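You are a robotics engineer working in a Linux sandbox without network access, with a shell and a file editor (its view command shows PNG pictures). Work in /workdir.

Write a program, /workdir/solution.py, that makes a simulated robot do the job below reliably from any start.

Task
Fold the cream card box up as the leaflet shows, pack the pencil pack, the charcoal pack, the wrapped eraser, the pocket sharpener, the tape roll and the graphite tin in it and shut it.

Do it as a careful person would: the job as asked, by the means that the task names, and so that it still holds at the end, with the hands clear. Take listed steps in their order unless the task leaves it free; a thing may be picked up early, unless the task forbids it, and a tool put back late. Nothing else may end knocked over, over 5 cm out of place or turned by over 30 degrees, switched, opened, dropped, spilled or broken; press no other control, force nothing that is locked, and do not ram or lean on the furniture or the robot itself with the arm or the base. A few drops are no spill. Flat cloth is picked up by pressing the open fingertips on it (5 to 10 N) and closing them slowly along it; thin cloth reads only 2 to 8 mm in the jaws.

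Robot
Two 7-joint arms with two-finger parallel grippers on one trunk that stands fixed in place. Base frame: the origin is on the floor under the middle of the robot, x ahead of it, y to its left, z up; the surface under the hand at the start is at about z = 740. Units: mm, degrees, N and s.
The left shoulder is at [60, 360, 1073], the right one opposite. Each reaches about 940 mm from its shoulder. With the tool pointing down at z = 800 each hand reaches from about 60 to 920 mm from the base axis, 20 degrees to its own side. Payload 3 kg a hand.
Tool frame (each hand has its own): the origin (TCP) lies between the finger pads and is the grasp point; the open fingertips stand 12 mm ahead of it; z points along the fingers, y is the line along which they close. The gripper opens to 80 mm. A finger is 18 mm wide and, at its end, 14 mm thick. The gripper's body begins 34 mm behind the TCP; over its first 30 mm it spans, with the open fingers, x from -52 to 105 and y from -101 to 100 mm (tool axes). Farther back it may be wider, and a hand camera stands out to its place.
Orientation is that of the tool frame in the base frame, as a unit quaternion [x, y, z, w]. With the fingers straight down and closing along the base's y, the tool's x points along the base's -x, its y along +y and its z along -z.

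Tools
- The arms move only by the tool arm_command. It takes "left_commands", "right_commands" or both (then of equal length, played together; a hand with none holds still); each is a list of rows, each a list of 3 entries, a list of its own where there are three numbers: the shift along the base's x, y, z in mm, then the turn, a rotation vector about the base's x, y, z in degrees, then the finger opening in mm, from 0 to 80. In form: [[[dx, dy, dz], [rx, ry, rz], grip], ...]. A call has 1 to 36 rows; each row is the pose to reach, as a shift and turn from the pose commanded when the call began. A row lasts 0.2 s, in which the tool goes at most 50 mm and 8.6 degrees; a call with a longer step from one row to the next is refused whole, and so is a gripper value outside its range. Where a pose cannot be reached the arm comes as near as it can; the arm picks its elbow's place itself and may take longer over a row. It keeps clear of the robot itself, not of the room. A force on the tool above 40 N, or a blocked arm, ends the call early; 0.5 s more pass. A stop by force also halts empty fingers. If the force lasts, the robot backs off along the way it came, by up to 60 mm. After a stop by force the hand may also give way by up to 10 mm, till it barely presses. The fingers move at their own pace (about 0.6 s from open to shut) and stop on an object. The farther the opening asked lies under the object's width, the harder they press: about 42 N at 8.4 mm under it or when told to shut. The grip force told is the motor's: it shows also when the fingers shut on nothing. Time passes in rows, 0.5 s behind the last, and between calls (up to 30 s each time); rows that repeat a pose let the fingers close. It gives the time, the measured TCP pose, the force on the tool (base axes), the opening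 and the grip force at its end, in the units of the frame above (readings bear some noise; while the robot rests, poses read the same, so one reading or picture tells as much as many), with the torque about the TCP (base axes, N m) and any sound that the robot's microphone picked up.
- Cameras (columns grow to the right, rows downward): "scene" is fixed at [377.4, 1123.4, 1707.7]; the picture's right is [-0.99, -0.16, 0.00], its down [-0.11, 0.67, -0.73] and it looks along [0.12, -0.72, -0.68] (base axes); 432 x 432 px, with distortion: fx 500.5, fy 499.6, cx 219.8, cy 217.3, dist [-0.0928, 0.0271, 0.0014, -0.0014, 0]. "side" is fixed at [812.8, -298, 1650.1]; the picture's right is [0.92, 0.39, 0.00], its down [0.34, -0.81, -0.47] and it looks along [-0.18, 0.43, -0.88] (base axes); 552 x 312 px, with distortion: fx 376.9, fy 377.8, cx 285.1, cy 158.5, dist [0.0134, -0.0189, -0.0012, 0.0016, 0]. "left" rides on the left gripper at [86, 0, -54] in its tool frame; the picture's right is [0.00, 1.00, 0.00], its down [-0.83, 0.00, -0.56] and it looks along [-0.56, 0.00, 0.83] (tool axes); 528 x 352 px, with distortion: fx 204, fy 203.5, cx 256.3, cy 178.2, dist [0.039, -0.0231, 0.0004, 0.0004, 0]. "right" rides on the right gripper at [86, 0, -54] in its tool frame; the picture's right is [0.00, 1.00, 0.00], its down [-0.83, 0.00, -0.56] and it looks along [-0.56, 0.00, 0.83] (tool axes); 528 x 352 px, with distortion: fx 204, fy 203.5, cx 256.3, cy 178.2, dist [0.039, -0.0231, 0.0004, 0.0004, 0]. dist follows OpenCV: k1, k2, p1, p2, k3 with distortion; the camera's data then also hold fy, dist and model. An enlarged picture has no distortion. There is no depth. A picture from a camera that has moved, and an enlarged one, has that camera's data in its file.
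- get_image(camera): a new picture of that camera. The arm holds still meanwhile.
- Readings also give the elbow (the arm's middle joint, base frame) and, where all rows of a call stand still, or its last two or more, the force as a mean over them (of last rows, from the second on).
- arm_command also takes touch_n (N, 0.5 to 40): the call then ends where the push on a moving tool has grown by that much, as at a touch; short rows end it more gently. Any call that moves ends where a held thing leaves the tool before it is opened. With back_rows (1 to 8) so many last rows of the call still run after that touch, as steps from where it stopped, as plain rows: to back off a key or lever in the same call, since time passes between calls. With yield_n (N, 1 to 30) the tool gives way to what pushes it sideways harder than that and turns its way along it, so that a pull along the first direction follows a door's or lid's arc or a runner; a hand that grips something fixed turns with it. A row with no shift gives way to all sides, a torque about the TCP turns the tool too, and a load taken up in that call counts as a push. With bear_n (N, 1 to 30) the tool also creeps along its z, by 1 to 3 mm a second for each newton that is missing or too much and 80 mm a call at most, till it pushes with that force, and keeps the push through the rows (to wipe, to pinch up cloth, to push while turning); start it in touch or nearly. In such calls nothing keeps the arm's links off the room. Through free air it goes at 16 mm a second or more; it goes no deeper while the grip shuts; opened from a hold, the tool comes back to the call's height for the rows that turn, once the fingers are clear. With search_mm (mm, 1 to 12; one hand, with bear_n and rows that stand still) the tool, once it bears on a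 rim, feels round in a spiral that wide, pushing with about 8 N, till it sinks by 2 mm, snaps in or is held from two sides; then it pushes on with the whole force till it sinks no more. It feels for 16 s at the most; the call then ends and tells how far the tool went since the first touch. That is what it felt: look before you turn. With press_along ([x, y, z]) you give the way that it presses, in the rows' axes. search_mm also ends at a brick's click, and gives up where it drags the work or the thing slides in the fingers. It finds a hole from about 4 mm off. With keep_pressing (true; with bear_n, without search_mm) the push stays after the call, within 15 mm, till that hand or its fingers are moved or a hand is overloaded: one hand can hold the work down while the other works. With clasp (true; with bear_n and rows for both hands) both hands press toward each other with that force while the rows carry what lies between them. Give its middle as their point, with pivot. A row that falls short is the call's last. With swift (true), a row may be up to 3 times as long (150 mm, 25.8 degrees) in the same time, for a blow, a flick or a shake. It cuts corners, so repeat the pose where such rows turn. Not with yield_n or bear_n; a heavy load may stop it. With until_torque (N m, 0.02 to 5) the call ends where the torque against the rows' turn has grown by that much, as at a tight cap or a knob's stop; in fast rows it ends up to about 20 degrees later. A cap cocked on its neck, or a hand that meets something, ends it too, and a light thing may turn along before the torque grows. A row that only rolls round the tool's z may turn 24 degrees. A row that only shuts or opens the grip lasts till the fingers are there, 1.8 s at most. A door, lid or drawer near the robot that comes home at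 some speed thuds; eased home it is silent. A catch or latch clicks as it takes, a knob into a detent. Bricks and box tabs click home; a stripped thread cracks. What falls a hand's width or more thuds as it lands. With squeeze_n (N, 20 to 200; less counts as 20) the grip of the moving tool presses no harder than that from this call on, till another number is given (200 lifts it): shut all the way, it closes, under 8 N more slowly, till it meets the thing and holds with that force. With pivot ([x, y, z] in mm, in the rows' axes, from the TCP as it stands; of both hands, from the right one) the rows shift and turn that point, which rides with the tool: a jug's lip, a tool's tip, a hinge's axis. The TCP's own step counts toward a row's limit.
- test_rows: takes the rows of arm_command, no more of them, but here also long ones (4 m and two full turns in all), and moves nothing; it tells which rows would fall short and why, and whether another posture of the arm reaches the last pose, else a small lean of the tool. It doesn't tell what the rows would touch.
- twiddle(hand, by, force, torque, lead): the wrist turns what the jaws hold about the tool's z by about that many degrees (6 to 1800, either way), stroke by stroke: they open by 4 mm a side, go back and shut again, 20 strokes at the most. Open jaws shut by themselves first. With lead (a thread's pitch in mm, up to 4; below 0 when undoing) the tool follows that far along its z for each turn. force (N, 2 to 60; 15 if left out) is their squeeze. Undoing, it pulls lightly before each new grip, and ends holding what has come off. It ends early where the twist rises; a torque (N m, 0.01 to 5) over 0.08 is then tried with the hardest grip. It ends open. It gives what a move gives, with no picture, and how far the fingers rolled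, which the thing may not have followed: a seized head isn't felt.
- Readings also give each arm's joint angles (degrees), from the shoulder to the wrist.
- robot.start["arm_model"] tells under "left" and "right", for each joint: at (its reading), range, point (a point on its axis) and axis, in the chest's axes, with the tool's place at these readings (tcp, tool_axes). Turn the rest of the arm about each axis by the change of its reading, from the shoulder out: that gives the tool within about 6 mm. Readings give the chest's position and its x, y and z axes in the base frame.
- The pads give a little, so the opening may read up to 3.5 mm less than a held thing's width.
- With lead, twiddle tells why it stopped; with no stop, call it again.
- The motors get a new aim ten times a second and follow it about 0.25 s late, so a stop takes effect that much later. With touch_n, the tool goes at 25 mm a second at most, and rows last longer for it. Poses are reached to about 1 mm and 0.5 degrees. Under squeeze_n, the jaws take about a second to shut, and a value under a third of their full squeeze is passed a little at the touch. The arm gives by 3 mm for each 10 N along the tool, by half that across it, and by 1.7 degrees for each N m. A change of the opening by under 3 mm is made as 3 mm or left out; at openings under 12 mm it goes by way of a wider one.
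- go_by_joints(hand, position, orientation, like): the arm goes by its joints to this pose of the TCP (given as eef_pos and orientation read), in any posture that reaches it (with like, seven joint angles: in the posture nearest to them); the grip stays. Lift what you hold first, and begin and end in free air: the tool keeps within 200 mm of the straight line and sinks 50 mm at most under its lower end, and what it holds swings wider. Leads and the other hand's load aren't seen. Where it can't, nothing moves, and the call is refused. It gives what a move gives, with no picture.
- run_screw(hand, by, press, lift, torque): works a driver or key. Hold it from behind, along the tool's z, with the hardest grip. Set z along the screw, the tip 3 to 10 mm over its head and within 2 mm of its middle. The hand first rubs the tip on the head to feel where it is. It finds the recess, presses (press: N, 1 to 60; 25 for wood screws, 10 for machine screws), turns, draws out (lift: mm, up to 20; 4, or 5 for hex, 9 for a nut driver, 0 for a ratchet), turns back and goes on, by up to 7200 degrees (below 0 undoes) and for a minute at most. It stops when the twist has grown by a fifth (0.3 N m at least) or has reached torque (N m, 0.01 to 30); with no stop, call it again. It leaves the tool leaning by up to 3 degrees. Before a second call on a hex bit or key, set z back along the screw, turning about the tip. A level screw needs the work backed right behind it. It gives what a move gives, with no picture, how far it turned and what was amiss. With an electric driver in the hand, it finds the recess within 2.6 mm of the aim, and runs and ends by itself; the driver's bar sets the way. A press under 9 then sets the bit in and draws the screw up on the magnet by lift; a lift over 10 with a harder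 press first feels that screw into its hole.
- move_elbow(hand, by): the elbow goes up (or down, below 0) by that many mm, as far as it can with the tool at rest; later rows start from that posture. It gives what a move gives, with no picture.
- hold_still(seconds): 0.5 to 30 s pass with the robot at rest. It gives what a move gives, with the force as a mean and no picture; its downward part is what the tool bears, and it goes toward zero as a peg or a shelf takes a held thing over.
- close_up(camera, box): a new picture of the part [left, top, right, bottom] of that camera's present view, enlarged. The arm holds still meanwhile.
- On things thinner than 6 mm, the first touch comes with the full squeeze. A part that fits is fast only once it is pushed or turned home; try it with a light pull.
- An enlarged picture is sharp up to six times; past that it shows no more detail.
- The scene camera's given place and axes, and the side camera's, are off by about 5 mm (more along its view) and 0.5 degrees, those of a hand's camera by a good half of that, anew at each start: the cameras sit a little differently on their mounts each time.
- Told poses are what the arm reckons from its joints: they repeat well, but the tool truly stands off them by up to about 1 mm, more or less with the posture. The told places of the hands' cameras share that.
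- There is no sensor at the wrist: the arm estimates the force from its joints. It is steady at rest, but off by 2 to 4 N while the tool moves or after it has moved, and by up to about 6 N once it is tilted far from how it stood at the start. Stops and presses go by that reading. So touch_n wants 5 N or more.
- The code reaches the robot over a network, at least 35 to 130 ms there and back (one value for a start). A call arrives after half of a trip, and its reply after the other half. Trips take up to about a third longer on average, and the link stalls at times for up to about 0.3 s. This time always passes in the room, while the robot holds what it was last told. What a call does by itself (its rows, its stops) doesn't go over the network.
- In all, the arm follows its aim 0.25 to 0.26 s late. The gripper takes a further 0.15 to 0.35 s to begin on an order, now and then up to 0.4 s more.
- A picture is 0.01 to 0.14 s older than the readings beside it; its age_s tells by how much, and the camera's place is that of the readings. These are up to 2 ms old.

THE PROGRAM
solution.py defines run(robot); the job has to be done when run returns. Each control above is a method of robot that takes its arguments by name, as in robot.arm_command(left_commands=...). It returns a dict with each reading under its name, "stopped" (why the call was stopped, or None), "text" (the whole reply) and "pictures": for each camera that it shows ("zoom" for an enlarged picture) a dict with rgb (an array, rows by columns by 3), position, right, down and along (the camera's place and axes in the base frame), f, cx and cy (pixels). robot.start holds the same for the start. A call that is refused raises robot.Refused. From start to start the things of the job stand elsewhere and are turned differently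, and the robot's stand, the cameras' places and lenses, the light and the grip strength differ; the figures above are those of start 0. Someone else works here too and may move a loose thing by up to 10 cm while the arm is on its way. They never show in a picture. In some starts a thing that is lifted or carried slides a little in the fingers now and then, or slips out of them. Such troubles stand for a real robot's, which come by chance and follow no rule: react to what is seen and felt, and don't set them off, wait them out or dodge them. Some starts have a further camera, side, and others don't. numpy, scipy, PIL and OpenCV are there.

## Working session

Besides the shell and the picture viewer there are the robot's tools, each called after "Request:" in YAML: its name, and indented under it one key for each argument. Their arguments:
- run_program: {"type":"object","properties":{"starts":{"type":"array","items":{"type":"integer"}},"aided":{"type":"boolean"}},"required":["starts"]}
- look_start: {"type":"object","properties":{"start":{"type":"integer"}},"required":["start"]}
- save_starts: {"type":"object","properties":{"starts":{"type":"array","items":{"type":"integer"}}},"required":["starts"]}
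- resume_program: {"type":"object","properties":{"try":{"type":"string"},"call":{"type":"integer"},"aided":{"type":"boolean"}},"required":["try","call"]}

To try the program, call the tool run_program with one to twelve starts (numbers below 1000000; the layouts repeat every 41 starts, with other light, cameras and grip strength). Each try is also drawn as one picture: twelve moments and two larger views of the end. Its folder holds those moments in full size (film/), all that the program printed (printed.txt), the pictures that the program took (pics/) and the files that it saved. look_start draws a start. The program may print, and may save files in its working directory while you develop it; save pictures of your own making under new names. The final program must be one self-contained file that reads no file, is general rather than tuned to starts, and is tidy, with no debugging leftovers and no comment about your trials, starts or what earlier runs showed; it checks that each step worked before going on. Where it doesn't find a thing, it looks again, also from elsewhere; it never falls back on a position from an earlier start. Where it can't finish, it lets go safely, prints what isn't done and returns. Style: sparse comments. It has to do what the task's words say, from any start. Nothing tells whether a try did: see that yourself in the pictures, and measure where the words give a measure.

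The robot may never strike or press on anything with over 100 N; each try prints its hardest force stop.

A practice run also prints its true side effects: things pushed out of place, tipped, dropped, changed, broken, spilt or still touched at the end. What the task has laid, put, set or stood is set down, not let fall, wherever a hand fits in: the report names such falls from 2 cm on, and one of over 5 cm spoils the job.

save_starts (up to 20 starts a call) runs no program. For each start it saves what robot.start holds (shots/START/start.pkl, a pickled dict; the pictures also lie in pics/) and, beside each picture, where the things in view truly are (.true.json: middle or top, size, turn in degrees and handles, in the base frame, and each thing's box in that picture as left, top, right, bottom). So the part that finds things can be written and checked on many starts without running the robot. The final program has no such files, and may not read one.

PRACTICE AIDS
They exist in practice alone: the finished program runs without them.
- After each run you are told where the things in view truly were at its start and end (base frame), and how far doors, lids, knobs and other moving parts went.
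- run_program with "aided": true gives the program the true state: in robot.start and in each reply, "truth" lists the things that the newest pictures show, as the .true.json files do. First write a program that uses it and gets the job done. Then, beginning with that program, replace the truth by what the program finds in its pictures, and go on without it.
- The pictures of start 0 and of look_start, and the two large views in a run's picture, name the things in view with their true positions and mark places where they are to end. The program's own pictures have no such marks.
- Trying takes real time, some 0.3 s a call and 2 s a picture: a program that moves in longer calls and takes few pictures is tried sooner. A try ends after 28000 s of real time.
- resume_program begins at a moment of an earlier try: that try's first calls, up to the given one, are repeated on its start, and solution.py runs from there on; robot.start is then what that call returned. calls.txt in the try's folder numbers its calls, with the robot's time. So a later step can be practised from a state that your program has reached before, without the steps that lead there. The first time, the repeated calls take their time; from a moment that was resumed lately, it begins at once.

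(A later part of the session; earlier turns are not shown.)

```bash
cd /workdir; ls -la . prog; wc -l prog/*; cat prog/e_paths.py
```

```text
.:
total 224
drwxr-xr-x  8 agent agent  4096 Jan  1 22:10 .
drwxr-xr-x 22 root  root   4096 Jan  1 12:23 ..
-rw-r--r--  1 agent agent  2299 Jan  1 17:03 arm.py
-rw-r--r--  1 agent agent   772 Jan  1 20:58 build.py
-rw-r--r--  1 agent agent  5550 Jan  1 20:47 dev.py
-rw-r--r--  1 agent agent  5203 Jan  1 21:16 dry.py
drwxr-xr-x  2 agent agent  4096 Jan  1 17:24 exp
-rw-r--r--  1 agent agent  1374 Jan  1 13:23 geo.py
-rw-r--r--  1 agent agent   106 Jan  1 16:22 last.sh
-rwxr-xr-x  1 agent agent   400 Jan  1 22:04 lg.sh
-rw-r--r--  1 agent agent    76 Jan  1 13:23 lib0.py
-rw-r--r--  1 agent agent   423 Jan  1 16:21 mk.py
-rw-r--r--  1 agent agent   724 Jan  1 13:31 mont.py
-rw-r--r--  1 agent agent   391 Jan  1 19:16 off.py
-rw-r--r--  1 agent agent  2507 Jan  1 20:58 ot.py
-rw-r--r--  1 agent agent  1804 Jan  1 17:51 packopt.py
drwxr-xr-x  2 agent agent  4096 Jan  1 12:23 pics
drwxr-xr-x  2 agent agent  4096 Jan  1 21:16 prog
drwxr-xr-x 73 agent agent  4096 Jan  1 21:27 runs
drwxr-xr-x 42 agent agent  4096 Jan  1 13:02 shots
-rw-r--r--  1 agent agent 80323 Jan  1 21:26 solution.py
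drwxr-xr-x  3 agent agent  4096 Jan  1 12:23 start0
-rw-r--r--  1 agent agent  1321 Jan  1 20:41 t2_.py
-rw-r--r--  1 agent agent  1222 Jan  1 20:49 t3_.py
-rw-r--r--  1 agent agent   780 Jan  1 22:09 t4_.py
-rw-r--r--  1 agent agent   816 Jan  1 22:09 t5_.py
-rw-r--r--  1 agent agent  1090 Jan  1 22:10 t6_.py
-rw-r--r--  1 agent agent  1334 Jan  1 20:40 t_.py
-rw-r--r--  1 agent agent   602 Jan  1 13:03 tools_summ.py
-rw-r--r--  1 agent agent  1203 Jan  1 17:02 topv.py
-rw-r--r--  1 agent agent  1386 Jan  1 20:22 vt.py

prog:
total 92
drwxr-xr-x 2 agent agent  4096 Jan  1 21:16 .
drwxr-xr-x 8 agent agent  4096 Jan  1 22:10 ..
-rw-r--r-- 1 agent agent  6705 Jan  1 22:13 a_geo.py
-rw-r--r-- 1 agent agent 10246 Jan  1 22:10 b_see.py
-rw-r--r-- 1 agent agent  7187 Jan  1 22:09 c_find.py
-rw-r--r-- 1 agent agent 12014 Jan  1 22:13 d_arm.py
-rw-r--r-- 1 agent agent  8141 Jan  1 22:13 e_paths.py
-rw-r--r-- 1 agent agent 14054 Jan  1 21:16 f_job.py
-rw-r--r-- 1 agent agent 18298 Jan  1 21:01 g_steps.py
  209 prog/a_geo.py
  218 prog/b_see.py
  139 prog/c_find.py
  244 prog/d_arm.py
  178 prog/e_paths.py
  268 prog/f_job.py
  356 prog/g_steps.py
 1612 total
# ---------------------------------------------------------------- hand paths, in the box frame

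SIDE_REST, EAR_REST, WING_REST = (86, 100), (76, 102), (84, 115)
GRIP_DEPTH = 6
EARS = [(-1, 1), (1, 1), (-1, -1), (1, -1)]

# Fingertip tracks that follow a panel's face as it folds: (distance from the middle, height[, opening]).
SIDE_PUSH = [(166, 4), (152.7, 4), (150.9, 8.4), (148.4, 12.8), (145.5, 17), (142.5, 20.8), (139, 24.1),
             (134.9, 26.3), (130.6, 28), (125.9, 29), (116.9, 29), (110.3, 29), (103.8, 29), (97.3, 32.5),
             (92.6, 30.4), (88.3, 27.6), (85.4, 25.2)]
SIDE_CREASE = [(83.7, 23.6), (81.2, 20.7), (79.3, 18.1), (78, 16), (77.4, 14.8), (77.4, 14.8)]
FRONT_RAISE = [(219, 18), (205.7, 28), (201.8, 37.1), (195.9, 45.7), (189.1, 53.6), (182.3, 60.8), (174.1, 67.2),
               (165.2, 72.8), (155.9, 77.4), (146.1, 81), (136, 83.7), (125.7, 85.3), (115.3, 85.8), (104.9, 85.3)]
FRONT_ROLL = [(99.9, 84.2, 42), (94.2, 81.8, 42), (88.7, 78.3, 42), (83.9, 73.9, 42), (79.8, 68.7, 42),
              (71.7, 64.7, 42), (63.8, 58.5, 42), (56.9, 50, 42), (56.3, 42.7, 42), (56.9, 35.6, 42),
              (58.7, 29.3, 42), (61, 23, 40), (62.5, 17, 35), (64, 12, 31), (65, 9, 28)]
FRONT_AGAIN = [(165, 110), (165, 25), (113, 30), (112, 50), (100, 52), (80, 52), (64, 50)]
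LID_PUSH = [(254, 90), (224.1, 99.9), (201.6, 123.5), (177.3, 141.3), (145.2, 155.7), (113.3, 161.9), (96.1, 129.2),
            (82.6, 105.1), (72.6, 91.7), (62.2, 93.8), (50.1, 98.4), (40.3, 97.2), (33.7, 91), (28.3, 83.7), (25, 77.2)]


class Edge:
    """A flat panel's free edge, which the rubber pad of an open finger lifts by friction."""

    def __init__(self, hinge, outward, length, yaw):
        self.hinge, self.outward, self.length = vec(*hinge, 0), vec(*outward, 0), length
        self.tilt = turn(np.cross((0, 0, 2.5), self.outward))
        self.rotation = self.tilt @ tool(yaw)

    def pad(self, radius, z, rotation=None):
        point = self.hinge + self.outward * radius + (0, 0, z) - self.tilt @ self.outward * 40
        return point, self.rotation if rotation is None else rotation, 80

    def path(self):
        return [self.pad(self.length + 8, 2), self.pad(self.length / 2, self.length)]


def side_edge(m):
    return Edge((m * 101.5, 0), (m, 0), 47, 270)


FRONT_EDGE = Edge((0, -76.5), (0, -1), 98, 0)


def side_paths(m, worker, other_up):
    out = 90 - 90 * m
    push = [(vec(m * x, 0, z), tool(out, 20), 0) for x, z in [(175, 75)] + SIDE_PUSH + SIDE_CREASE]
    holds = [[(vec(-55 * m, y, CARD), tool(180 - out, lean) @ rx(roll), 0 if roll else 60)]
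             for lean in ((10, 15) if other_up else (10, 22)) for y, roll in ((0, 0), (0, 22), (0, -22))]
    return {worker: [a + b for a in either_way(side_edge(m).path()) for b in either_way(push)], OTHER[worker]: holds}


def shoves():
    """Ways to push the flat blank by an edge, in line with its middle: (shift, paths)."""
    for edge, yaw in (((-148.5, 50), 0), ((148.5, 50), 180), ((0, -178), 90), ((0, 305.5), 270)):
        ahead = rz(yaw)[:, 0]
        for distance in (50, 90, 130):
            path = [(vec(*edge, -1.2) + (d - 9) * ahead, tool(yaw), 80) for d in (-12, distance)]
            yield distance * ahead, either_way(path)


def side_grip(m):
    return vec(m * 101.5, 0, 27.8), tool(270), 44


def carried(grip, box, route):
    """The poses of a hand that takes the box through these places."""
    return [(box.local(there.world(grip[0])), box.axes.T @ there.axes @ grip[1], grip[2])
            for there in [box] + [box.at(place) for place in route]]


def ear_pose(m, e, angle, opening):
    return vec(m * (101.5 - 46 * sin(angle)), e * (73.2 + 46 * cos(angle)), 27.8), tool(e * (m * angle - 90)), opening


def ear_paths(m, e):
    worker = 'left' if e > 0 else 'right'
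    return {worker: either_way([ear_pose(m, e, a, 40) for a in (-30, 15, 60, 105, 155)]),
            OTHER[worker]: either_way([(vec(35 * m, -150 if e > 0 else 200, CARD), tool(180), 80)])}


def front_track(points):
    return [(vec(30, -y, z), tool(0), opening[0] if opening else 42) for y, z, *opening in points]


def front_paths():
    return {'right': [FRONT_EDGE.path() + front_track([(219, 110)] + FRONT_RAISE + FRONT_ROLL)],
            'left': [[(vec(-46, 85, 5.5), rx(3) @ tool(180, 5), 80)]]}


def carry(grasp, end):
    """Low over the table and the tray, higher near the box's walls."""
    path = [between(grasp, end, u) for u in np.linspace(0, 1, 11)]
    return [shifted(pose, z=GRIP_DEPTH - pose[0][2] + (58 if (abs(pose[0][:2]) < (200, 175)).all() else 35))
            for pose in path]


def carry_paths(grasp, good):
    """From over a thing to its spot in the box, the least turn first."""
    end = good.spot + (0, 0, CARD + GRIP_DEPTH), tool(good.grip), 0
    paths = [[shifted(a, z=30), a] + carry(a, b) + [b] for a in [grasp] + flipped([grasp]) for b in [end] + flipped([end])]
    return {'right': sorted(paths, key=lambda path: -np.trace(path[0][1].T @ path[-1][1]))}


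def front_grip(opening, tilt=0):
    """Astride the rolled front wall; tilt rocks the box about its front edge."""
    edge = vec(0, -77.8, 0)
    return edge + rx(tilt) @ (0, 4.5, 25), rx(tilt) @ tool(0), opening


def scoop(angle):
    """Shut fingers under the flat lid, which with the back wall stands at this angle."""
    rotation = tool(270, -45)
    return vec(0, 76.5 + 229 * cos(angle), 229 * sin(angle)) + rotation @ (-9, 0, 15), rotation, 0


def lid_paths():
    return {'right': either_way([front_grip(30)]),
            'left': [[shifted(scoop(7), y=25)] + [scoop(a) for a in range(9, 98, 8)]]}


def flap_pose(folds, opening, distance=8):
    return on_panel(folds, 'flap', vec(0, 266.8 + distance, MID), rx(-90) @ tool(0), opening)


def flap_crease(folds):
    """The folds on the way round the flap's crease, with the lid lowered so that the wrist keeps in reach."""
    back, flap = folds['back wall'], folds.get('flap', 0)
    return [{**folds, 'back wall': back + (24 - back) * min(1, 2 * u), 'flap': flap + (100 - flap) * u}
            for u in np.linspace(0, 1, 17)[1:]]


def flap_paths(folds):
    path = [flap_pose(folds, 60, 70), flap_pose(folds, 60)] + [flap_pose(f, 0) for f in flap_crease(folds)]
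    return {'right': either_way([front_grip(30)]), 'left': either_way(path)}


def wing_pose(folds, m, angle, opening, radius=19, lift=0):
    name = SIDE[m] + ' wing'
    z, x = vec(-m * cos(15), -sin(15), 0), vec(m * sin(15), -cos(15), 0)
    return on_panel({**folds, name: angle}, name, vec(m * (96.8 + radius), 234, MID + lift),
                    np.c_[x, np.cross(z, x), z], opening)


def wing_paths(folds):
    """One wing after the other, while the other hand holds the lid."""
    angles = {-1: (12, 12, 12, 12, 12, 12, 45, 80, 108, 60), 1: (12, 45, 80, 108, 80, 44)}
    return {SIDE[m]: [[wing_pose(folds, m, 20, 70, 90)] + [wing_pose(folds, m, a, 0) for a in angles[m]]] for m in SIDE}


def fork_paths(folds, m):
    angle = min(folds[SIDE[-m] + ' wing'], 95)
    return {SIDE[m]: [[wing_pose(folds, m, 20, 70, 90), wing_pose(folds, m, 0, 46, 40, 4), wing_pose(folds, m, 0, 46, -28, 4)]],
            SIDE[-m]: [[wing_pose(folds, -m, angle, 50, 80), wing_pose(folds, -m, angle, 50)]]}


def fingertip(y, z, lean=50):
    """The upper corner of the open fingertips at (y, z), the hand in front of the box."""
    rotation = tool(90, -lean)
    return vec(0, y, z) - rotation @ (9, 0, 0), rotation, 50


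def claw(angle, y=0, z=0):
    """One finger behind the back wall, the other on the lid, which is shut by this angle."""
    lean = np.degrees(np.arccos((1.3 * cos(angle) - 6.9 * sin(angle) - 1.3) / 70)) - angle
    return vec(0, 77.8 + y - 35 * cos(lean), 41.5 + z + 35 * sin(lean)), rx(-lean) @ tool(0), 70


def push_paths():
    return {'left': [[(vec(0, y, z), tool(270, -65), 0) for y, z in LID_PUSH]],
            'right': [[fingertip(-93, 46, 62), fingertip(-78.3, 46, 62)]]}


def tuck_paths():
    return {'left': either_way([claw(50, 70, 60), claw(50), claw(67), claw(90)]),
            'right': [[fingertip(-110, 90), fingertip(-90, 93), fingertip(-56, 84), fingertip(-57, 66)]]}
```

```bash
cd /workdir; cat prog/f_job.py
```

```text
# ---------------------------------------------------------------- looking and getting about

PARKS = {'left': ((420, 540, 1040), 130), 'right': ((430, -330, 1050), 230)}


def places(yaws):
    """Places for the box at these turns, the handiest first."""
    spots = corners((440, 480, 520, 560, 600), (120, 160, 200, 240, 280, 320, 360), yaws)
    return sorted(spots, key=lambda p: norm(p - (520, 190, yaws[0])))


LID_LEFT, LID_AWAY = places((-15, 0, -28)), places((-90, -75, -105))


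class Cell(Rig):
    """The robot with what it knows of the table."""

    def __init__(self, robot):
        super().__init__(robot)
        self.woods, self.places, self.surround = {}, {}, None

    def from_base(self, point, rotation, opening=80):
        return self.box.local(point), self.box.axes.T @ rotation, opening

    def views(self, poses):
        self.move(poses, speed=45, wait=1)
        return [self.view(hand) for hand in poses]

    def survey(self):
        """Find everything, and trim the hands' cameras on the flat blank."""
        views = []
        for lean in (0, -30):
            views += self.views({hand: self.from_base((560, y, 1070), tool(180, lean))
                                 for hand, y in zip(HANDS, (280, -170))})
        self.woods = {view.hand: wood_tint(view) for view in views[:2]}
        self.box = search_box(Box((550, 120, 0)), views, 264, np.arange(-180, 180, 5.))
        x, y, _ = self.box.world((0, 50, 0))
        for yaw, lean in ((35, -35), (-70, -10)):
            views += self.views({hand: self.from_base((min(x, 600), y + 170 * k, 940), tool(180 + k * yaw, lean))
                                 for hand, k in zip(HANDS, (1, -1))})
        self.box = refine(self.box, views, trims=self.trims)
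        log('calibrated', belief(), support(self.box, views), truth())  #D
        if not borne_out(self.box, views):
            raise Trouble('the box was not found')
        views += self.views({'right': self.from_base((500, -260, 1000), tool(180))})
        self.places = {}
        for good in GOODS[2:] + GOODS[:2]:
            near = np.median(list(self.places.values()) or [(520, -230)], 0)[:2]
            if not self.spot(good, views, near):
                raise Trouble(f'the {good.name} was not found')
        scene = View(self.robot.start['pictures']['scene'])
        self.surround = Surround(views, scene, self.woods, self.box, [self.places[good] for good in GOODS])
        log('surround', self.surround.tray.place, self.surround.half, self.surround.edge, DEV['T'].get('goods tray', {}).get('centre'))  #D

    def shift_box(self, box):
        """Take a new place for the box; what lies in it goes along."""
        for good, place in self.places.items():
            local = self.box.local(place[:3])
            if (abs(local[:2]) < (101, 76)).all():
                self.places[good] = vec(*box.world(local), place[3] + box.place[2] - self.box.place[2])
        self.box = box

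    def look(self, *names):
        """Bring the box's place and these folds up to date. Returns how far the box has moved."""
        before, views = self.box, [self.view(hand) for hand in HANDS if self.tip(hand)[2] > 50]
        box = fit(before, views, names)
        if not borne_out(box, views, .55):
            moved = fit(search_box(before, views, 120, np.arange(-40, 41, 5.)), views, names)
            box = moved if merit(moved, views) > merit(box, views) + 10 else box
        log('  look', belief(box), np.array(support(box, views)), *[np.array(support(box, views, [n])) for n in names], '|', truth(box))  #D
        if not borne_out(box, views):
            raise Trouble('the box was lost from view')
        self.shift_box(box)
        return norm(before.at(box.place).rim() - before.rim()).max()

    def look_over(self):
        """Find the box and all its folds afresh, from both sides."""
        self.go({hand: self.parked(hand) for hand in HANDS})
        views = [self.view(hand) for hand in HANDS]
        x, y, _ = self.box.place
        for k, hand in zip((1, -1), HANDS):
            self.move({hand: self.from_base((min(x, 560), y + 190 * k, 1020), tool(180 - 55 * k))})
            views.append(self.view(hand))
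        box = max((fit(box, views, self.box.folds) for box in
                   (self.box, search_box(self.box, views, 180, np.arange(-90, 91, 5.)))), key=lambda b: merit(b, views))
        log('  over', belief(box), np.array(support(box, views)), '|', truth(box))  #D
        if not borne_out(box, views):
            raise Trouble('the box was not found')
        self.shift_box(box)

    def floor(self, good, point):
        """The height at which a thing would lie at this point."""
        x, y, _ = self.box.local(point)
        if abs(x) < 101 and -76 < y < 305:
            under = [other.size[2] for other, place in self.places.items()
                     if other is not good and good.spot[2] and other.apart(place, point) < 0]
            return TABLE + CARD + max(under, default=0)
        return TABLE + (5 if self.surround is None or self.surround.off_tray(point) < 0 else 0)

    def spot(self, good, views, near):
        """Note where the pictures show a thing; False if they don't."""
        found = [(match - norm(place[:2] - near) / 1500, place) for view in views
                 for match, place in find_good(good, view, self.woods[view.hand], lambda p: self.floor(good, p))
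                 if match > .6 and not any(other is not good and other.apart(there, place) < 0 and abs(place[2] - there[2]) < 5
                                           for other, there in self.places.items())]
        if found:
            self.places[good] = max(found, key=lambda f: f[0])[1]
            log('  spot', good.name, self.places[good], f'{max(f[0] for f in found):.2f}', true_good(good, self.places[good]))  #D
        return bool(found)

    def parked(self, hand):
        point, yaw = PARKS[hand]
        pose = self.from_base(point, tool(yaw))
        return pose, self.arms[hand].posture(*self.box.tcp(pose), 15)

    def rise(self, hands=HANDS):
        low = {hand: goal for hand in hands for goal in [above(self.box, self.pose(hand))]
               if goal[0][2] > self.pose(hand)[0][2] + 5}
        if low:
            self.move(low, speed=30)

    def go(self, goals):
        """Swing the hands to {hand: (pose, joints)}, in an order in which nothing meets."""
        def room(order):
            joints, least = {hand: self.joints(hand) for hand in HANDS}, 25
            for hand, (_, goal) in order:
                other = self.arms[OTHER[hand]].balls(joints[OTHER[hand]], gripper=True)
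                for u in np.linspace(.1, 1, 10):
                    balls = self.arms[hand].balls(joints[hand] + u * (goal - joints[hand]), gripper=True)
                    apart = np.minimum(self.surround.off_tall(balls[:, :3]), balls[:, 2] - top) - balls[:, 3]
                    least = min(least, gap(balls, other), apart.min())
                joints[hand] = goal
            return least - 2 * len(order)

        goals = {hand: goal for hand, goal in goals.items() if abs(goal[1] - self.joints(hand)).max() > 2}
        self.rise(goals)
        top, parks = self.box.top(), [(hand, self.parked(hand)) for hand in goals]
        order = max((aside + order for order in itertools.permutations(goals.items()) for count in range(3)
                     for aside in itertools.permutations(parks, count)), key=room)
        log('  go', [h for h, _ in order], f'{room(order) + 2 * len(order):.0f}')  #D
        for hand, (pose, joints) in order:
            self.swing(hand, pose, joints)

    def best_plan(self, options, box):
        """The best of several {hand: paths}; a hand without paths is parked."""
        def idle(choices):
            for hand in set(HANDS) - set(choices):
                return self.arms[hand].balls(self.parked(hand)[1])
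        return max((plan(self.arms, box, self.surround, choices, idle(choices)) for choices in options),
                   key=lambda p: p[0])

    def stage(self, *options):
        """Bring the hands over the start of their paths and see that the box is still there."""
        margin, ways = self.best_plan(options, self.box)
        log('  stage', f'{margin:.0f}', *[w.joints.round() for w in ways.values()])  #D
        if margin <= 0:
            raise Trouble('the arms have no room')
        self.go({hand: (ways[hand].start, ways[hand].joints) if hand in ways else self.parked(hand) for hand in HANDS})
        self.move({hand: way.start for hand, way in ways.items()}, wait=1)
        if self.look() > 20:
            raise Trouble('the box has been moved')
        return {hand: way.path for hand, way in ways.items()}

    def lower(self, poses, **options):
        """Go down to these poses, slowly near the table."""
        self.move({hand: shifted(pose, z=max(0, 55 - pose[0][2])) for hand, pose in poses.items()}, speed=25)
        return self.move(poses, **{'speed': 9, 'wait': 2, **options})

    def press(self, hand, pose, force, bias=(0, 0)):
        """Hold the card down with the fingertips, pushing along it by bias."""
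        pose = shifted(pose, z=TABLE + CARD - hand_points(self.box, pose)[:, 2].min())
        self.lower({hand: shifted(pose, z=10)})
        idle, aim = self.force(hand), shifted(pose, z=-force / 3.6)
        for _ in range(4):
            self.move({hand: aim}, speed=4, wait=2)
            error = self.force(hand) - idle + (*bias, -force)
            if abs(error).max() < 3 or self.tip(hand)[2] < -3:
                break
            aim = shifted(aim, *error / (4, 4, 2.5))
        st('press')  #D
        box = self.box
        if abs(error[2]) > 8 or self.look() > 9:
            raise Trouble('the box was not held down in its place')
        self.box = box

    def room_for(self, box):
        """How well clear of other things and of the table's edge the box would lie."""
        rim, base = box.rim(), box.world(corners((-101, 101), (-76, 76), [0]))
        return min(self.surround.clearance(rim), base[:, 0].min() - self.surround.edge + 15, rim[:, 0].min() - 200)

    def settle(self, phases, spots):
        """Slide the box to a spot with room for the next phase, and for as many later ones as can be."""
        def merit(place):
            box, margins = self.box.at(place), []
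            least = self.room_for(box) - 5
            for options in phases:
                if least > 0:
                    least = min(least, self.best_plan(options, box)[0])
                margins.append(np.clip(least, 0, 5))
            return 10 * margins[0] + sum(margins), margins

        for _ in range(3):
            (best, margins), target = merit(self.box.place), None
            if margins[0] >= 3:
                return
            for place in spots:
                found, margins = merit(place)
                if found > best + 5 * (target is None):
                    best, target = found, place
                if margins[-1] == 5:
                    break
            log('  settle', f'{best:.1f}', target)  #D
            if target is None:
                return
            self.slide(target)

    def routes(self, target):
        """Rows of places from the box's present one to the target, the clearest first."""
        start, spin = self.box.place, wrap(target[2] - self.box.place[2])
        rated, now = [], min(self.room_for(self.box), 25)
        for spin in (spin, spin - 360 * np.sign(spin)) if abs(spin) > 110 else (spin,):
            end = vec(*target[:2], start[2] + spin)
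            for via in [(start + end) / 2, *corners((450, 520, 590), (120, 220, 320, 420), np.linspace(start[2], end[2], 3))]:
                route = [a + (b - a) * u for a, b in ((start, via), (via, end))
                         for count in [int(norm((b - a) * (1, 1, 4)) / 24) + 1] for u in np.arange(1, count + 1) / count]
                rated.append((min(now, *(self.room_for(self.box.at(p)) for p in route[::2])) - len(route) / 8, route))
        rated.sort(key=lambda r: -r[0])
        log('  routes', [(round(r[0]), len(r[1])) for r in rated[:3]], f'now {now:.0f}')  #D
        return [route for _, route in rated[:6]]

    def slide(self, target):
        """Take the box by a standing wall and slide it over the table."""
        if self.box.folds.get('front wall', 0) > 80:
            grips = [front_grip(30)]
        else:
            grips = [side_grip(m) for m in SIDE if self.box.folds.get(SIDE[m] + ' side', 0) > 75]
        best = -np.inf, None
        for route in self.routes(target):
            paths = [path for grip in grips for path in either_way(carried(grip, self.box, route))]
            options = [{hand: paths} for hand in HANDS]
            best = max(best, (self.best_plan(options, self.box)[0], options), key=lambda b: b[0])
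            if best[0] > 5:
                break
        (hand, path), = self.stage(*best[1]).items()
        self.lower({hand: path[0]}, speed=14)
        self.pinch({hand: 0}, 1, 14)
        self.move({hand: [opened(pose, 0) for pose in path]}, speed=22, spin=6, wait=1)
        self.shift_box(self.box.at(target))
        st('slid')  #D
        self.grip({hand: 30})
        self.rise()
        self.look()

    def pinch(self, openings, least, most, **options):
        self.grip(openings, wait=4, **options)
        if not all(least < self.width(hand) < most for hand in openings):
            raise Trouble('the fingers missed the card')

    def let_go(self):
        """Open the fingers where they hold something and draw the hands back along them."""
        holding = [hand for hand in HANDS if self.width(hand) > self.pose(hand)[2] + 1]
        if holding:
            self.grip({hand: min(80, max(30, self.width(hand) + 8)) for hand in holding}, squeeze_n=200)
        for hand in sorted(HANDS, key=lambda h: -self.tip(h)[2]):
            pose = self.pose(hand)
            if above(self.box, pose)[0][2] > pose[0][2] + 5:
                self.move({hand: shifted(pose, *pose[1] @ (0, 0, -70))}, speed=10, may_stop=True)
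        self.rise()
```

```bash
cd /workdir; cat prog/g_steps.py
```

```text
# ---------------------------------------------------------------- the job

class Job(Cell):
    def fold(self, name):
        return self.box.folds.get(name, 0)

    def expect(self, folds):
        self.box = self.box.folded(folds)

    def verify(self, limits):
        """Look at these folds and see that they lie within their (least, most)."""
        self.look(*limits)
        for name, (least, most) in limits.items():
            if not least <= self.fold(name) <= most:
                raise Trouble(f'the {name} stands at {self.fold(name):.0f} degrees')

    def lift(self, hand, edge, rotation, preloads, top, kept):
        """Bend a flat panel up with a finger's pad; True if the pad kept more than that force on it."""
        def pad(radius, z):
            return edge.pad(radius, z, rotation)

        length = edge.length
        for preload in preloads:
            self.lower({hand: pad(length + 8, 12)})
            idle = self.force(hand)
            self.move({hand: [pad(length + 6, 2), pad(length + 3, -1)]}, speed=4, wait=2)
            radius = length - preload / 3.2
            for _ in range(3):
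                self.move({hand: pad(radius, -1)}, speed=2, wait=2)
                push = (self.force(hand) - idle) @ edge.outward
                if push > preload - 1.5:
                    break
                radius -= (preload - push) / 2.5
            st('pre')  #D
            self.move({hand: [pad((radius - k / 7) * cos(top * k / 10), (radius + 1) * sin(top * k / 10) - 1)
                              for k in range(1, 11)]}, speed=4, wait=8)
            st('lifted')  #D
            held = (self.force(hand) - idle) @ edge.outward > kept
            height = length * sin(top)
            self.move({hand: [pad(length * cos(top / 2) + 2, height * .75), pad(length + 8, height * .7),
                              pad(length + 10, height + 30)]}, speed=10)
            if held:
                return
        raise Trouble('the pad slipped off the edge')

    def side_options(self, m):
        return [side_paths(m, worker, self.fold(SIDE[-m] + ' side') > 45) for worker in HANDS]

    def side_to_do(self):
        """The side to fold next: one that is begun, else the one with more room."""
        return max((m for m in SIDE if self.fold(SIDE[m] + ' side') < SIDE_REST[0]),
                   key=lambda m: (self.fold(SIDE[m] + ' side') > 10, self.best_plan(self.side_options(m), self.box)[0]),
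                   default=None)

    def fold_side(self, count):
        if sum(self.fold(name + ' side') >= SIDE_REST[0] for name in SIDE.values()) >= count:
            return
        m = self.side_to_do()
        name = SIDE[m] + ' side'
        if count > 1:
            self.settle([self.side_options(m)], LID_AWAY)
        paths = self.stage(*self.side_options(m))
        holder, worker = sorted(paths, key=lambda hand: len(paths[hand]))
        (_, pad_rotation, _), _, over, *push = paths[worker]
        push, crease = push[:len(SIDE_PUSH)], push[len(SIDE_PUSH):]
        self.press(holder, paths[holder][0], 30, (7 * m, 0))
        if self.fold(name) < 14:
            self.expect({name: 20})
            self.lift(worker, side_edge(m), pad_rotation, (15, 17, 19), 46, 5)
        self.move({worker: [over, shifted(push[0], 4 * m, 0, 28)]})
        self.move({worker: push[0]}, speed=8, wait=1)
        self.move({worker: push}, speed=5, wait=1)
        st('over')  #D
        for pose in crease:
            self.move({worker: shifted(pose, *self.pose(worker)[0] - self.tip(worker))}, speed=3, wait=1)
            if norm(self.force(worker)) > 30:
                break
        self.expect({name: 90, SIDE[m] + ' front ear': -33, SIDE[m] + ' back ear': -33})
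        self.move({worker: self.pose(worker)}, wait=20)
        st('held')  #D
        self.move({worker: push[:9:-1] + [shifted(push[9], 14 * m, 0, 40)]}, speed=8)
        self.rise()
        self.verify({name: SIDE_REST, SIDE[m] + ' front ear': (-70, 20), SIDE[m] + ' back ear': (-70, 20)})

    def wall_phases(self, ears):
        return [[ear_paths(*ear)] for ear in ears] + [[front_paths()]]

    def fold_ear(self, m, e):
        name = f'{SIDE[m]} {END[e]} ear'
        if EAR_REST[0] <= self.fold(name) <= EAR_REST[1]:
            return
        self.settle(self.wall_phases(EARS[EARS.index((m, e)):]), LID_LEFT)
        paths = self.stage(ear_paths(m, e))
        holder, worker = sorted(paths, key=lambda hand: len(paths[hand]))
        at = as_chosen(partial(ear_pose, m, e), ear_pose(m, e, -30, 40), paths[worker][0])
        self.press(holder, paths[holder][0], 22)
        angle = max(self.fold(name), -35)
        self.move({worker: shifted(at(angle, 40), z=60)})
        self.move({worker: at(angle, 40)}, speed=14)
        self.pinch({worker: 0}, 0.5, 8)
        self.expect({name: 86})
        self.move({worker: [at(a, 0) for a in np.linspace(angle, 152, 24)[1:]]}, spin=8.5, wait=15)
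        st('ear')  #D
        self.move({worker: [at(a, 0) for a in (135, 120, 105, 88)]}, spin=8.5, wait=1)
        self.grip({worker: 30})
        self.rise()
        self.verify({name: EAR_REST})

    def roll_front(self):
        self.settle(self.wall_phases([]), LID_LEFT)
        paths = self.stage(front_paths())
        over, *track = paths['right'][2:]
        self.press('left', paths['left'][0], 28, (0, -6))
        if self.fold('front wall') < 16:
            self.expect({'front wall': 22, 'wall top': 4})
            self.lift('right', FRONT_EDGE, FRONT_EDGE.rotation, (12, 12, 13, 14), 60, 2.5)
        self.move({'right': over}, speed=25)
        self.lower({'right': track[0]}, wait=0)
        self.move({'right': track[:len(FRONT_RAISE)]}, speed=8)
        self.expect({'front wall': 52, 'wall top': 56, 'inner wall': 40})
        self.move({'right': track[len(FRONT_RAISE):]}, speed=5, wait=3)
        st('rolled')  #D
        astride = opened(shifted(track[-1], y=-2), 0)
        self.move({'right': astride, 'left': shifted(self.pose('left'), z=4)}, speed=3, wait=5)
        st('shut')  #D
        for z in (3, 6, 9, 12):
            if self.width('right') > 11:
                self.move({'right': shifted(astride, z=z)}, speed=3, wait=3, may_stop=True)
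                st(f'z{z}')  #D
        if not 6 < self.width('right') <= 11:
            raise Trouble('the inner wall did not go home')
        self.expect({'front wall': 90, 'wall top': 80, 'inner wall': 100})
        self.move({'left': shifted(self.pose('left'), z=12)}, speed=4)
        self.move({'left': shifted(self.pose('left'), 0, 100, 100)})
        astride, clicks = (self.tip('right'), astride[1], 0), 0
        self.move({'right': astride}, wait=6, squeeze_n=20)
        for depth in (3, 6, 9, 12, 15, 17):
            self.move({'right': shifted(astride, z=-depth)}, speed=2, wait=3)
            st(f'd{depth}')  #D
            clicks += self.last['text'].count('click')
            if clicks > 1 or self.force('right')[2] > 31:
                break
        self.move({'right': shifted(astride, z=-3)}, speed=3, wait=1)
        self.grip({'right': 30}, squeeze_n=200)
        self.rise()
        self.verify({'front wall': (84, 96)})
        if not clicks:
            raise Trouble('the tabs did not click')

    def find(self, good):
        """Look for a thing where it was last seen, then all over the table."""
        near = self.places[good][:2]
        lookouts = [(*near, 960), (*self.box.place[:2], 980), (520, -60, 1070), (480, -380, 1070), (700, -200, 1040)]
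        for x, y, z in lookouts:
            pose = self.from_base((min(x + 20, 700), min(y, 200), z), tool(180))
            self.go({'left': self.parked('left'), 'right': (pose, self.arms['right'].posture(*self.box.tcp(pose), 15))})
            if self.spot(good, [self.view(hand) for hand in HANDS], near):
                return
        raise Trouble(f'the {good.name} was not found')

    def packed(self, good):
        points = self.box.local(good.points(self.places[good]))
        return (abs(points[:, :2] - (0, 1.7)) < (92, 62)).all()

    def grasp(self, good):
        """The pose astride a thing that leaves the fingers most room."""
        place = self.places[good]

        def room(pose):
            fingers = self.box.world(corners((-9, 0, 9), np.outer((-1, 1), pose[2] / 2 + vec(0, 14.3)).ravel(), [0])
                                     @ pose[1].T + pose[0])
            return min(other.apart(there, fingers).min() for other, there in self.places.items()
                       if other is not good and there[2] + other.size[2] > place[2] + 3)

        yaws = self.surround.tray.place[2] + vec(90, 0, 45, 135) if good.round else [place[3] + good.grip]
        return max((self.from_base(place[:3] + (0, 0, GRIP_DEPTH), tool(yaw), good.width + spare)
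                    for spare in (17, 12, 7) for yaw in yaws), key=lambda pose: min(room(pose), 3))

    def pack(self, good):
        if self.packed(good):
            return
        self.settle([[carry_paths(self.grasp(other), other)] for other in GOODS[GOODS.index(good):]], LID_LEFT)
        planned, *_, over, end = self.stage(carry_paths(self.grasp(good), good))['right']
        if not self.spot(good, [self.view('right')], self.places[good][:2]):
            self.find(good)
            raise Trouble(f'the {good.name} has been moved')
        pick = min(either_way([self.grasp(good)]), key=lambda path: norm(path[0][1] - planned[1]).sum())[0]
        if norm(pick[0][:2] - planned[0][:2]) > 20 or norm(rotvec(pick[1] @ planned[1].T)) > 25:
            raise Trouble(f'the {good.name} has been moved')
        self.move({'right': shifted(pick, z=50)}, wait=1)
        self.move({'right': pick}, speed=5, wait=1, touch_n=7)
        if self.tip('right')[2] > pick[0][2] + 4:
            raise Trouble(f'the fingers landed on something by the {good.name}')
        self.grip({'right': 0}, wait=6, squeeze_n=20)
        st('gripped')  #D
        if self.width('right') < 12:
            raise Trouble(f'the fingers missed the {good.name}')
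        if not self.move({'right': [opened(carry_height(pick), 0), over]}, speed=28, wait=1, may_stop=True) \
                or self.width('right') < 12:
            raise Trouble(f'the {good.name} slipped out')
        st('over')  #D
        self.move({'right': shifted(end, z=-1.5)}, speed=5, wait=1, touch_n=7)
        st('down')  #D
        self.places[good] = vec(*self.box.world(good.spot + (0, 0, CARD)), self.box.place[2])
        self.grip({'right': self.width('right') + 8}, squeeze_n=200)
        self.rise()
        self.look()
        if not self.spot(good, [self.view('right')], self.places[good][:2]):
            self.find(good)
        if not self.packed(good):
            raise Trouble(f'the {good.name} is not in the box')

    def lid_phases(self):
        return [[lid_paths()], [flap_paths({'back wall': 39, **self.box.folds})]]

    def raise_lid(self):
        if self.fold('back wall') > 30:
            return
        self.settle(self.lid_phases(), LID_LEFT)
        paths = self.stage(lid_paths())
        grip = as_chosen(front_grip, front_grip(30), paths['right'][0])
        self.lower({hand: path[0] for hand, path in paths.items()})
        self.pinch({'right': 0}, 6, 14)
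        self.move({'right': grip(0, 9)}, spin=2, wait=2)
        self.move({'left': [scoop(7), scoop(12), scoop(20)]}, speed=8, wait=1)
        self.move({'right': grip(0)}, spin=2, wait=1)
        self.expect({'back wall': 39, 'lid': 1})
        self.move({'left': [scoop(a) for a in range(25, 98, 8)]}, speed=15, wait=15)
        st('lid up')  #D
        self.move({'left': [scoop(a) for a in range(89, 32, -8)] + [shifted(scoop(33), 0, 70, 10)]}, speed=20)
        self.grip({'right': 30})
        self.rise()
        self.verify({'back wall': (30, 60), 'lid': (-10, 20)})

    def crease_flap(self):
        if self.fold('flap') > 46:
            return
        self.settle(self.lid_phases()[1:], LID_LEFT)
        planned = flap_pose(self.box.folds, 60, 70)
        paths = self.stage(flap_paths(self.box.folds))
        folds, at = self.box.folds, as_chosen(flap_pose, planned, paths['left'][0])
        self.lower({'right': paths['right'][0], 'left': at(folds, 60, 70)}, speed=14)
        self.pinch({'right': 0}, 6, 14)
        self.move({'left': at(folds, 60)}, speed=15)
        self.pinch({'left': 0}, .5, 8)
        self.expect({'flap': 56})
        self.move({'left': [at(f, 0) for f in flap_crease(folds)]}, speed=15, spin=7, wait=15)
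        st('flap')  #D
        self.move({'left': [at({**folds, 'back wall': 24 + (folds['back wall'] - 24) * u, 'flap': 100 - 41 * u}, 0)
                            for u in np.linspace(0, 1, 8)[1:]]}, speed=15, spin=7, wait=1)
        self.grip({'left': 50, 'right': 30})
        self.move({'left': at(self.box.folds, 50, 80)}, speed=20)
        self.rise()
        self.verify({'back wall': (25, 60), 'flap': (46, 80)})

    def flatten_wing(self, hand, at):
        """Come at a half folded wing with open fingers and squeeze it toward the lid."""
        self.move({hand: [at(30, 46, 60), at(0, 46, 40, 4)]}, speed=15)
        self.move({hand: at(0, 46, -12, 4)}, speed=5, wait=1)
        self.move({hand: at(0, 26, -12, 11)}, speed=3, wait=3, may_stop=True)
        self.move({hand: at(0, 26, -28, 11)}, speed=4, wait=1)
        self.grip({hand: 14})
        self.move({hand: at(0, 14, -28, 4)}, speed=3, wait=8, may_stop=True)
        st('flat')  #D

    def fold_wings(self):
        names = {hand: f'{hand} wing' for hand in HANDS}
        if all(self.fold(name) >= WING_REST[0] for name in names.values()):
            return
        self.settle([[wing_paths(self.box.folds)]], LID_AWAY)
        self.stage(wing_paths(self.box.folds))
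        at = {hand: partial(wing_pose, self.box.folds, m) for m, hand in SIDE.items()}
        flat = {hand: max(12, self.fold(names[hand])) for hand in ('right', 'left') if self.fold(names[hand]) < 48}
        self.move({hand: at[hand](20, 70, 90) for hand in HANDS}, speed=25)
        if flat:
            self.move({hand: at[hand](angle, 70) for hand, angle in flat.items()}, speed=15)
            self.pinch({hand: 0 for hand in flat}, .5, 8)
        for hand in sorted(('right', 'left'), key=lambda h: h in flat):
            self.expect({names[hand]: 60})
            if hand in flat:
                self.move({hand: [at[hand](a, 0) for a in np.linspace(flat[hand], 108, 13)[1:]]}, spin=8.5, wait=8)
                st('wing')  #D
                self.move({hand: [at[hand](a, 0) for a in range(100, 59, -8)]}, spin=8.5, wait=1)
                self.grip({hand: 46})
                self.move({hand: at[hand](60, 46, 60)}, speed=15)
            self.flatten_wing(hand, at[hand])
            self.expect({names[hand]: 95})
        self.grip({hand: 30 for hand in HANDS})
        self.move({hand: [at[hand](0, 30, -15, 10), at[hand](0, 30, 45, 10)] for hand in HANDS}, speed=8)
        self.move({hand: at[hand](20, 70, 90) for hand in HANDS}, speed=20, wait=1)
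        self.verify({name: WING_REST for name in names.values()})

    def bend_lid(self):
        """Push the lid over once, so that its crease keeps enough of a bend for the fingers to span it."""
        if self.fold('lid') > 24:
            return
        self.settle([[push_paths()], [tuck_paths()]], LID_LEFT)
        paths = self.stage(push_paths())
        push = paths['left']
        self.lower({hand: path[0] for hand, path in paths.items()}, speed=14)
        self.move({'left': push[1], 'right': paths['right'][1]}, speed=8, wait=1)
        self.expect({'back wall': 59, 'lid': 34})
        self.move({'left': push[2:-3]}, speed=10)
        self.move({'left': push[-3:]}, speed=4, wait=8)
        st('pushed')  #D
        self.move({'left': [shifted(push[-1], 0, 30, 12), shifted(push[-1], 0, 80, 40), shifted(push[-1], 0, 130, 50)]},
                  speed=12)
        self.move({'right': paths['right'][0]}, speed=12)
        self.rise()
        self.verify({'back wall': (45, 80), 'lid': (24, 60)})

    def shut(self):
        self.settle([[tuck_paths()]], LID_LEFT)
        paths = self.stage(tuck_paths())
        at = as_chosen(claw, claw(50), paths['left'][0])
        self.move({hand: path[0] for hand, path in paths.items()}, speed=20)
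        self.move({'left': [at(50, 40, 15), at(50, 15), at(50)]}, speed=8, wait=1)
        st('c50')  #D
        self.move({'left': [at(a, -1) for a in (56, 62, 67)]}, speed=4, spin=3, wait=2)
        st('c67')  #D
        self.move({'right': fingertip(-90, 93)}, speed=10)
        self.move({'right': [fingertip(*p) for p in ((-83, 92), (-74, 88), (-65, 85), (-56, 84))]}, speed=2.5, wait=2)
        st('tucked')  #D
        self.move({'left': [at(73, -1), at(79, -1)], 'right': [fingertip(-57, 75), fingertip(-57, 66)]},
                  speed=2.5, spin=1.5, wait=2)
        st('d79')  #D
        self.move({'right': fingertip(-90, 70)}, speed=5)
        self.move({'left': [at(85, -1), at(92, -1)]}, speed=3, spin=2, wait=4)
        st('c92')  #D
        self.expect({'back wall': 88, 'lid': 92, 'flap': 88})
        self.move({'left': [at(90, 10, 10), at(90, 90, 100)], 'right': [fingertip(-110, 75), fingertip(-150, 110)]},
                  speed=15, wait=10)
        self.verify({'back wall': (80, 96), 'lid': (84, 102)})

    def steps(self):
        return [('find the box and the goods', self.survey),
                *[(f'fold side {count}', partial(self.fold_side, count)) for count in (1, 2)],
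                *[(f'fold the {SIDE[m]} {END[e]} ear', partial(self.fold_ear, m, e)) for m, e in EARS],
                ('roll the front wall over', self.roll_front),
                *[(f'pack the {good.name}', partial(self.pack, good)) for good in GOODS],
                ('raise the lid', self.raise_lid), ('fold the flap', self.crease_flap),
                ('fold the wings', self.fold_wings), ('bend the lid', self.bend_lid), ('shut the lid', self.shut)]

    def persist(self, step, tries=4):
        for attempt in range(tries):
            try:
                if attempt and self.surround:
                    self.let_go()
                    self.look_over()
                return step()
            except Trouble as trouble:
                log('!! TROUBLE', trouble); st()  #D
                if attempt == tries - 1:
                    raise
```

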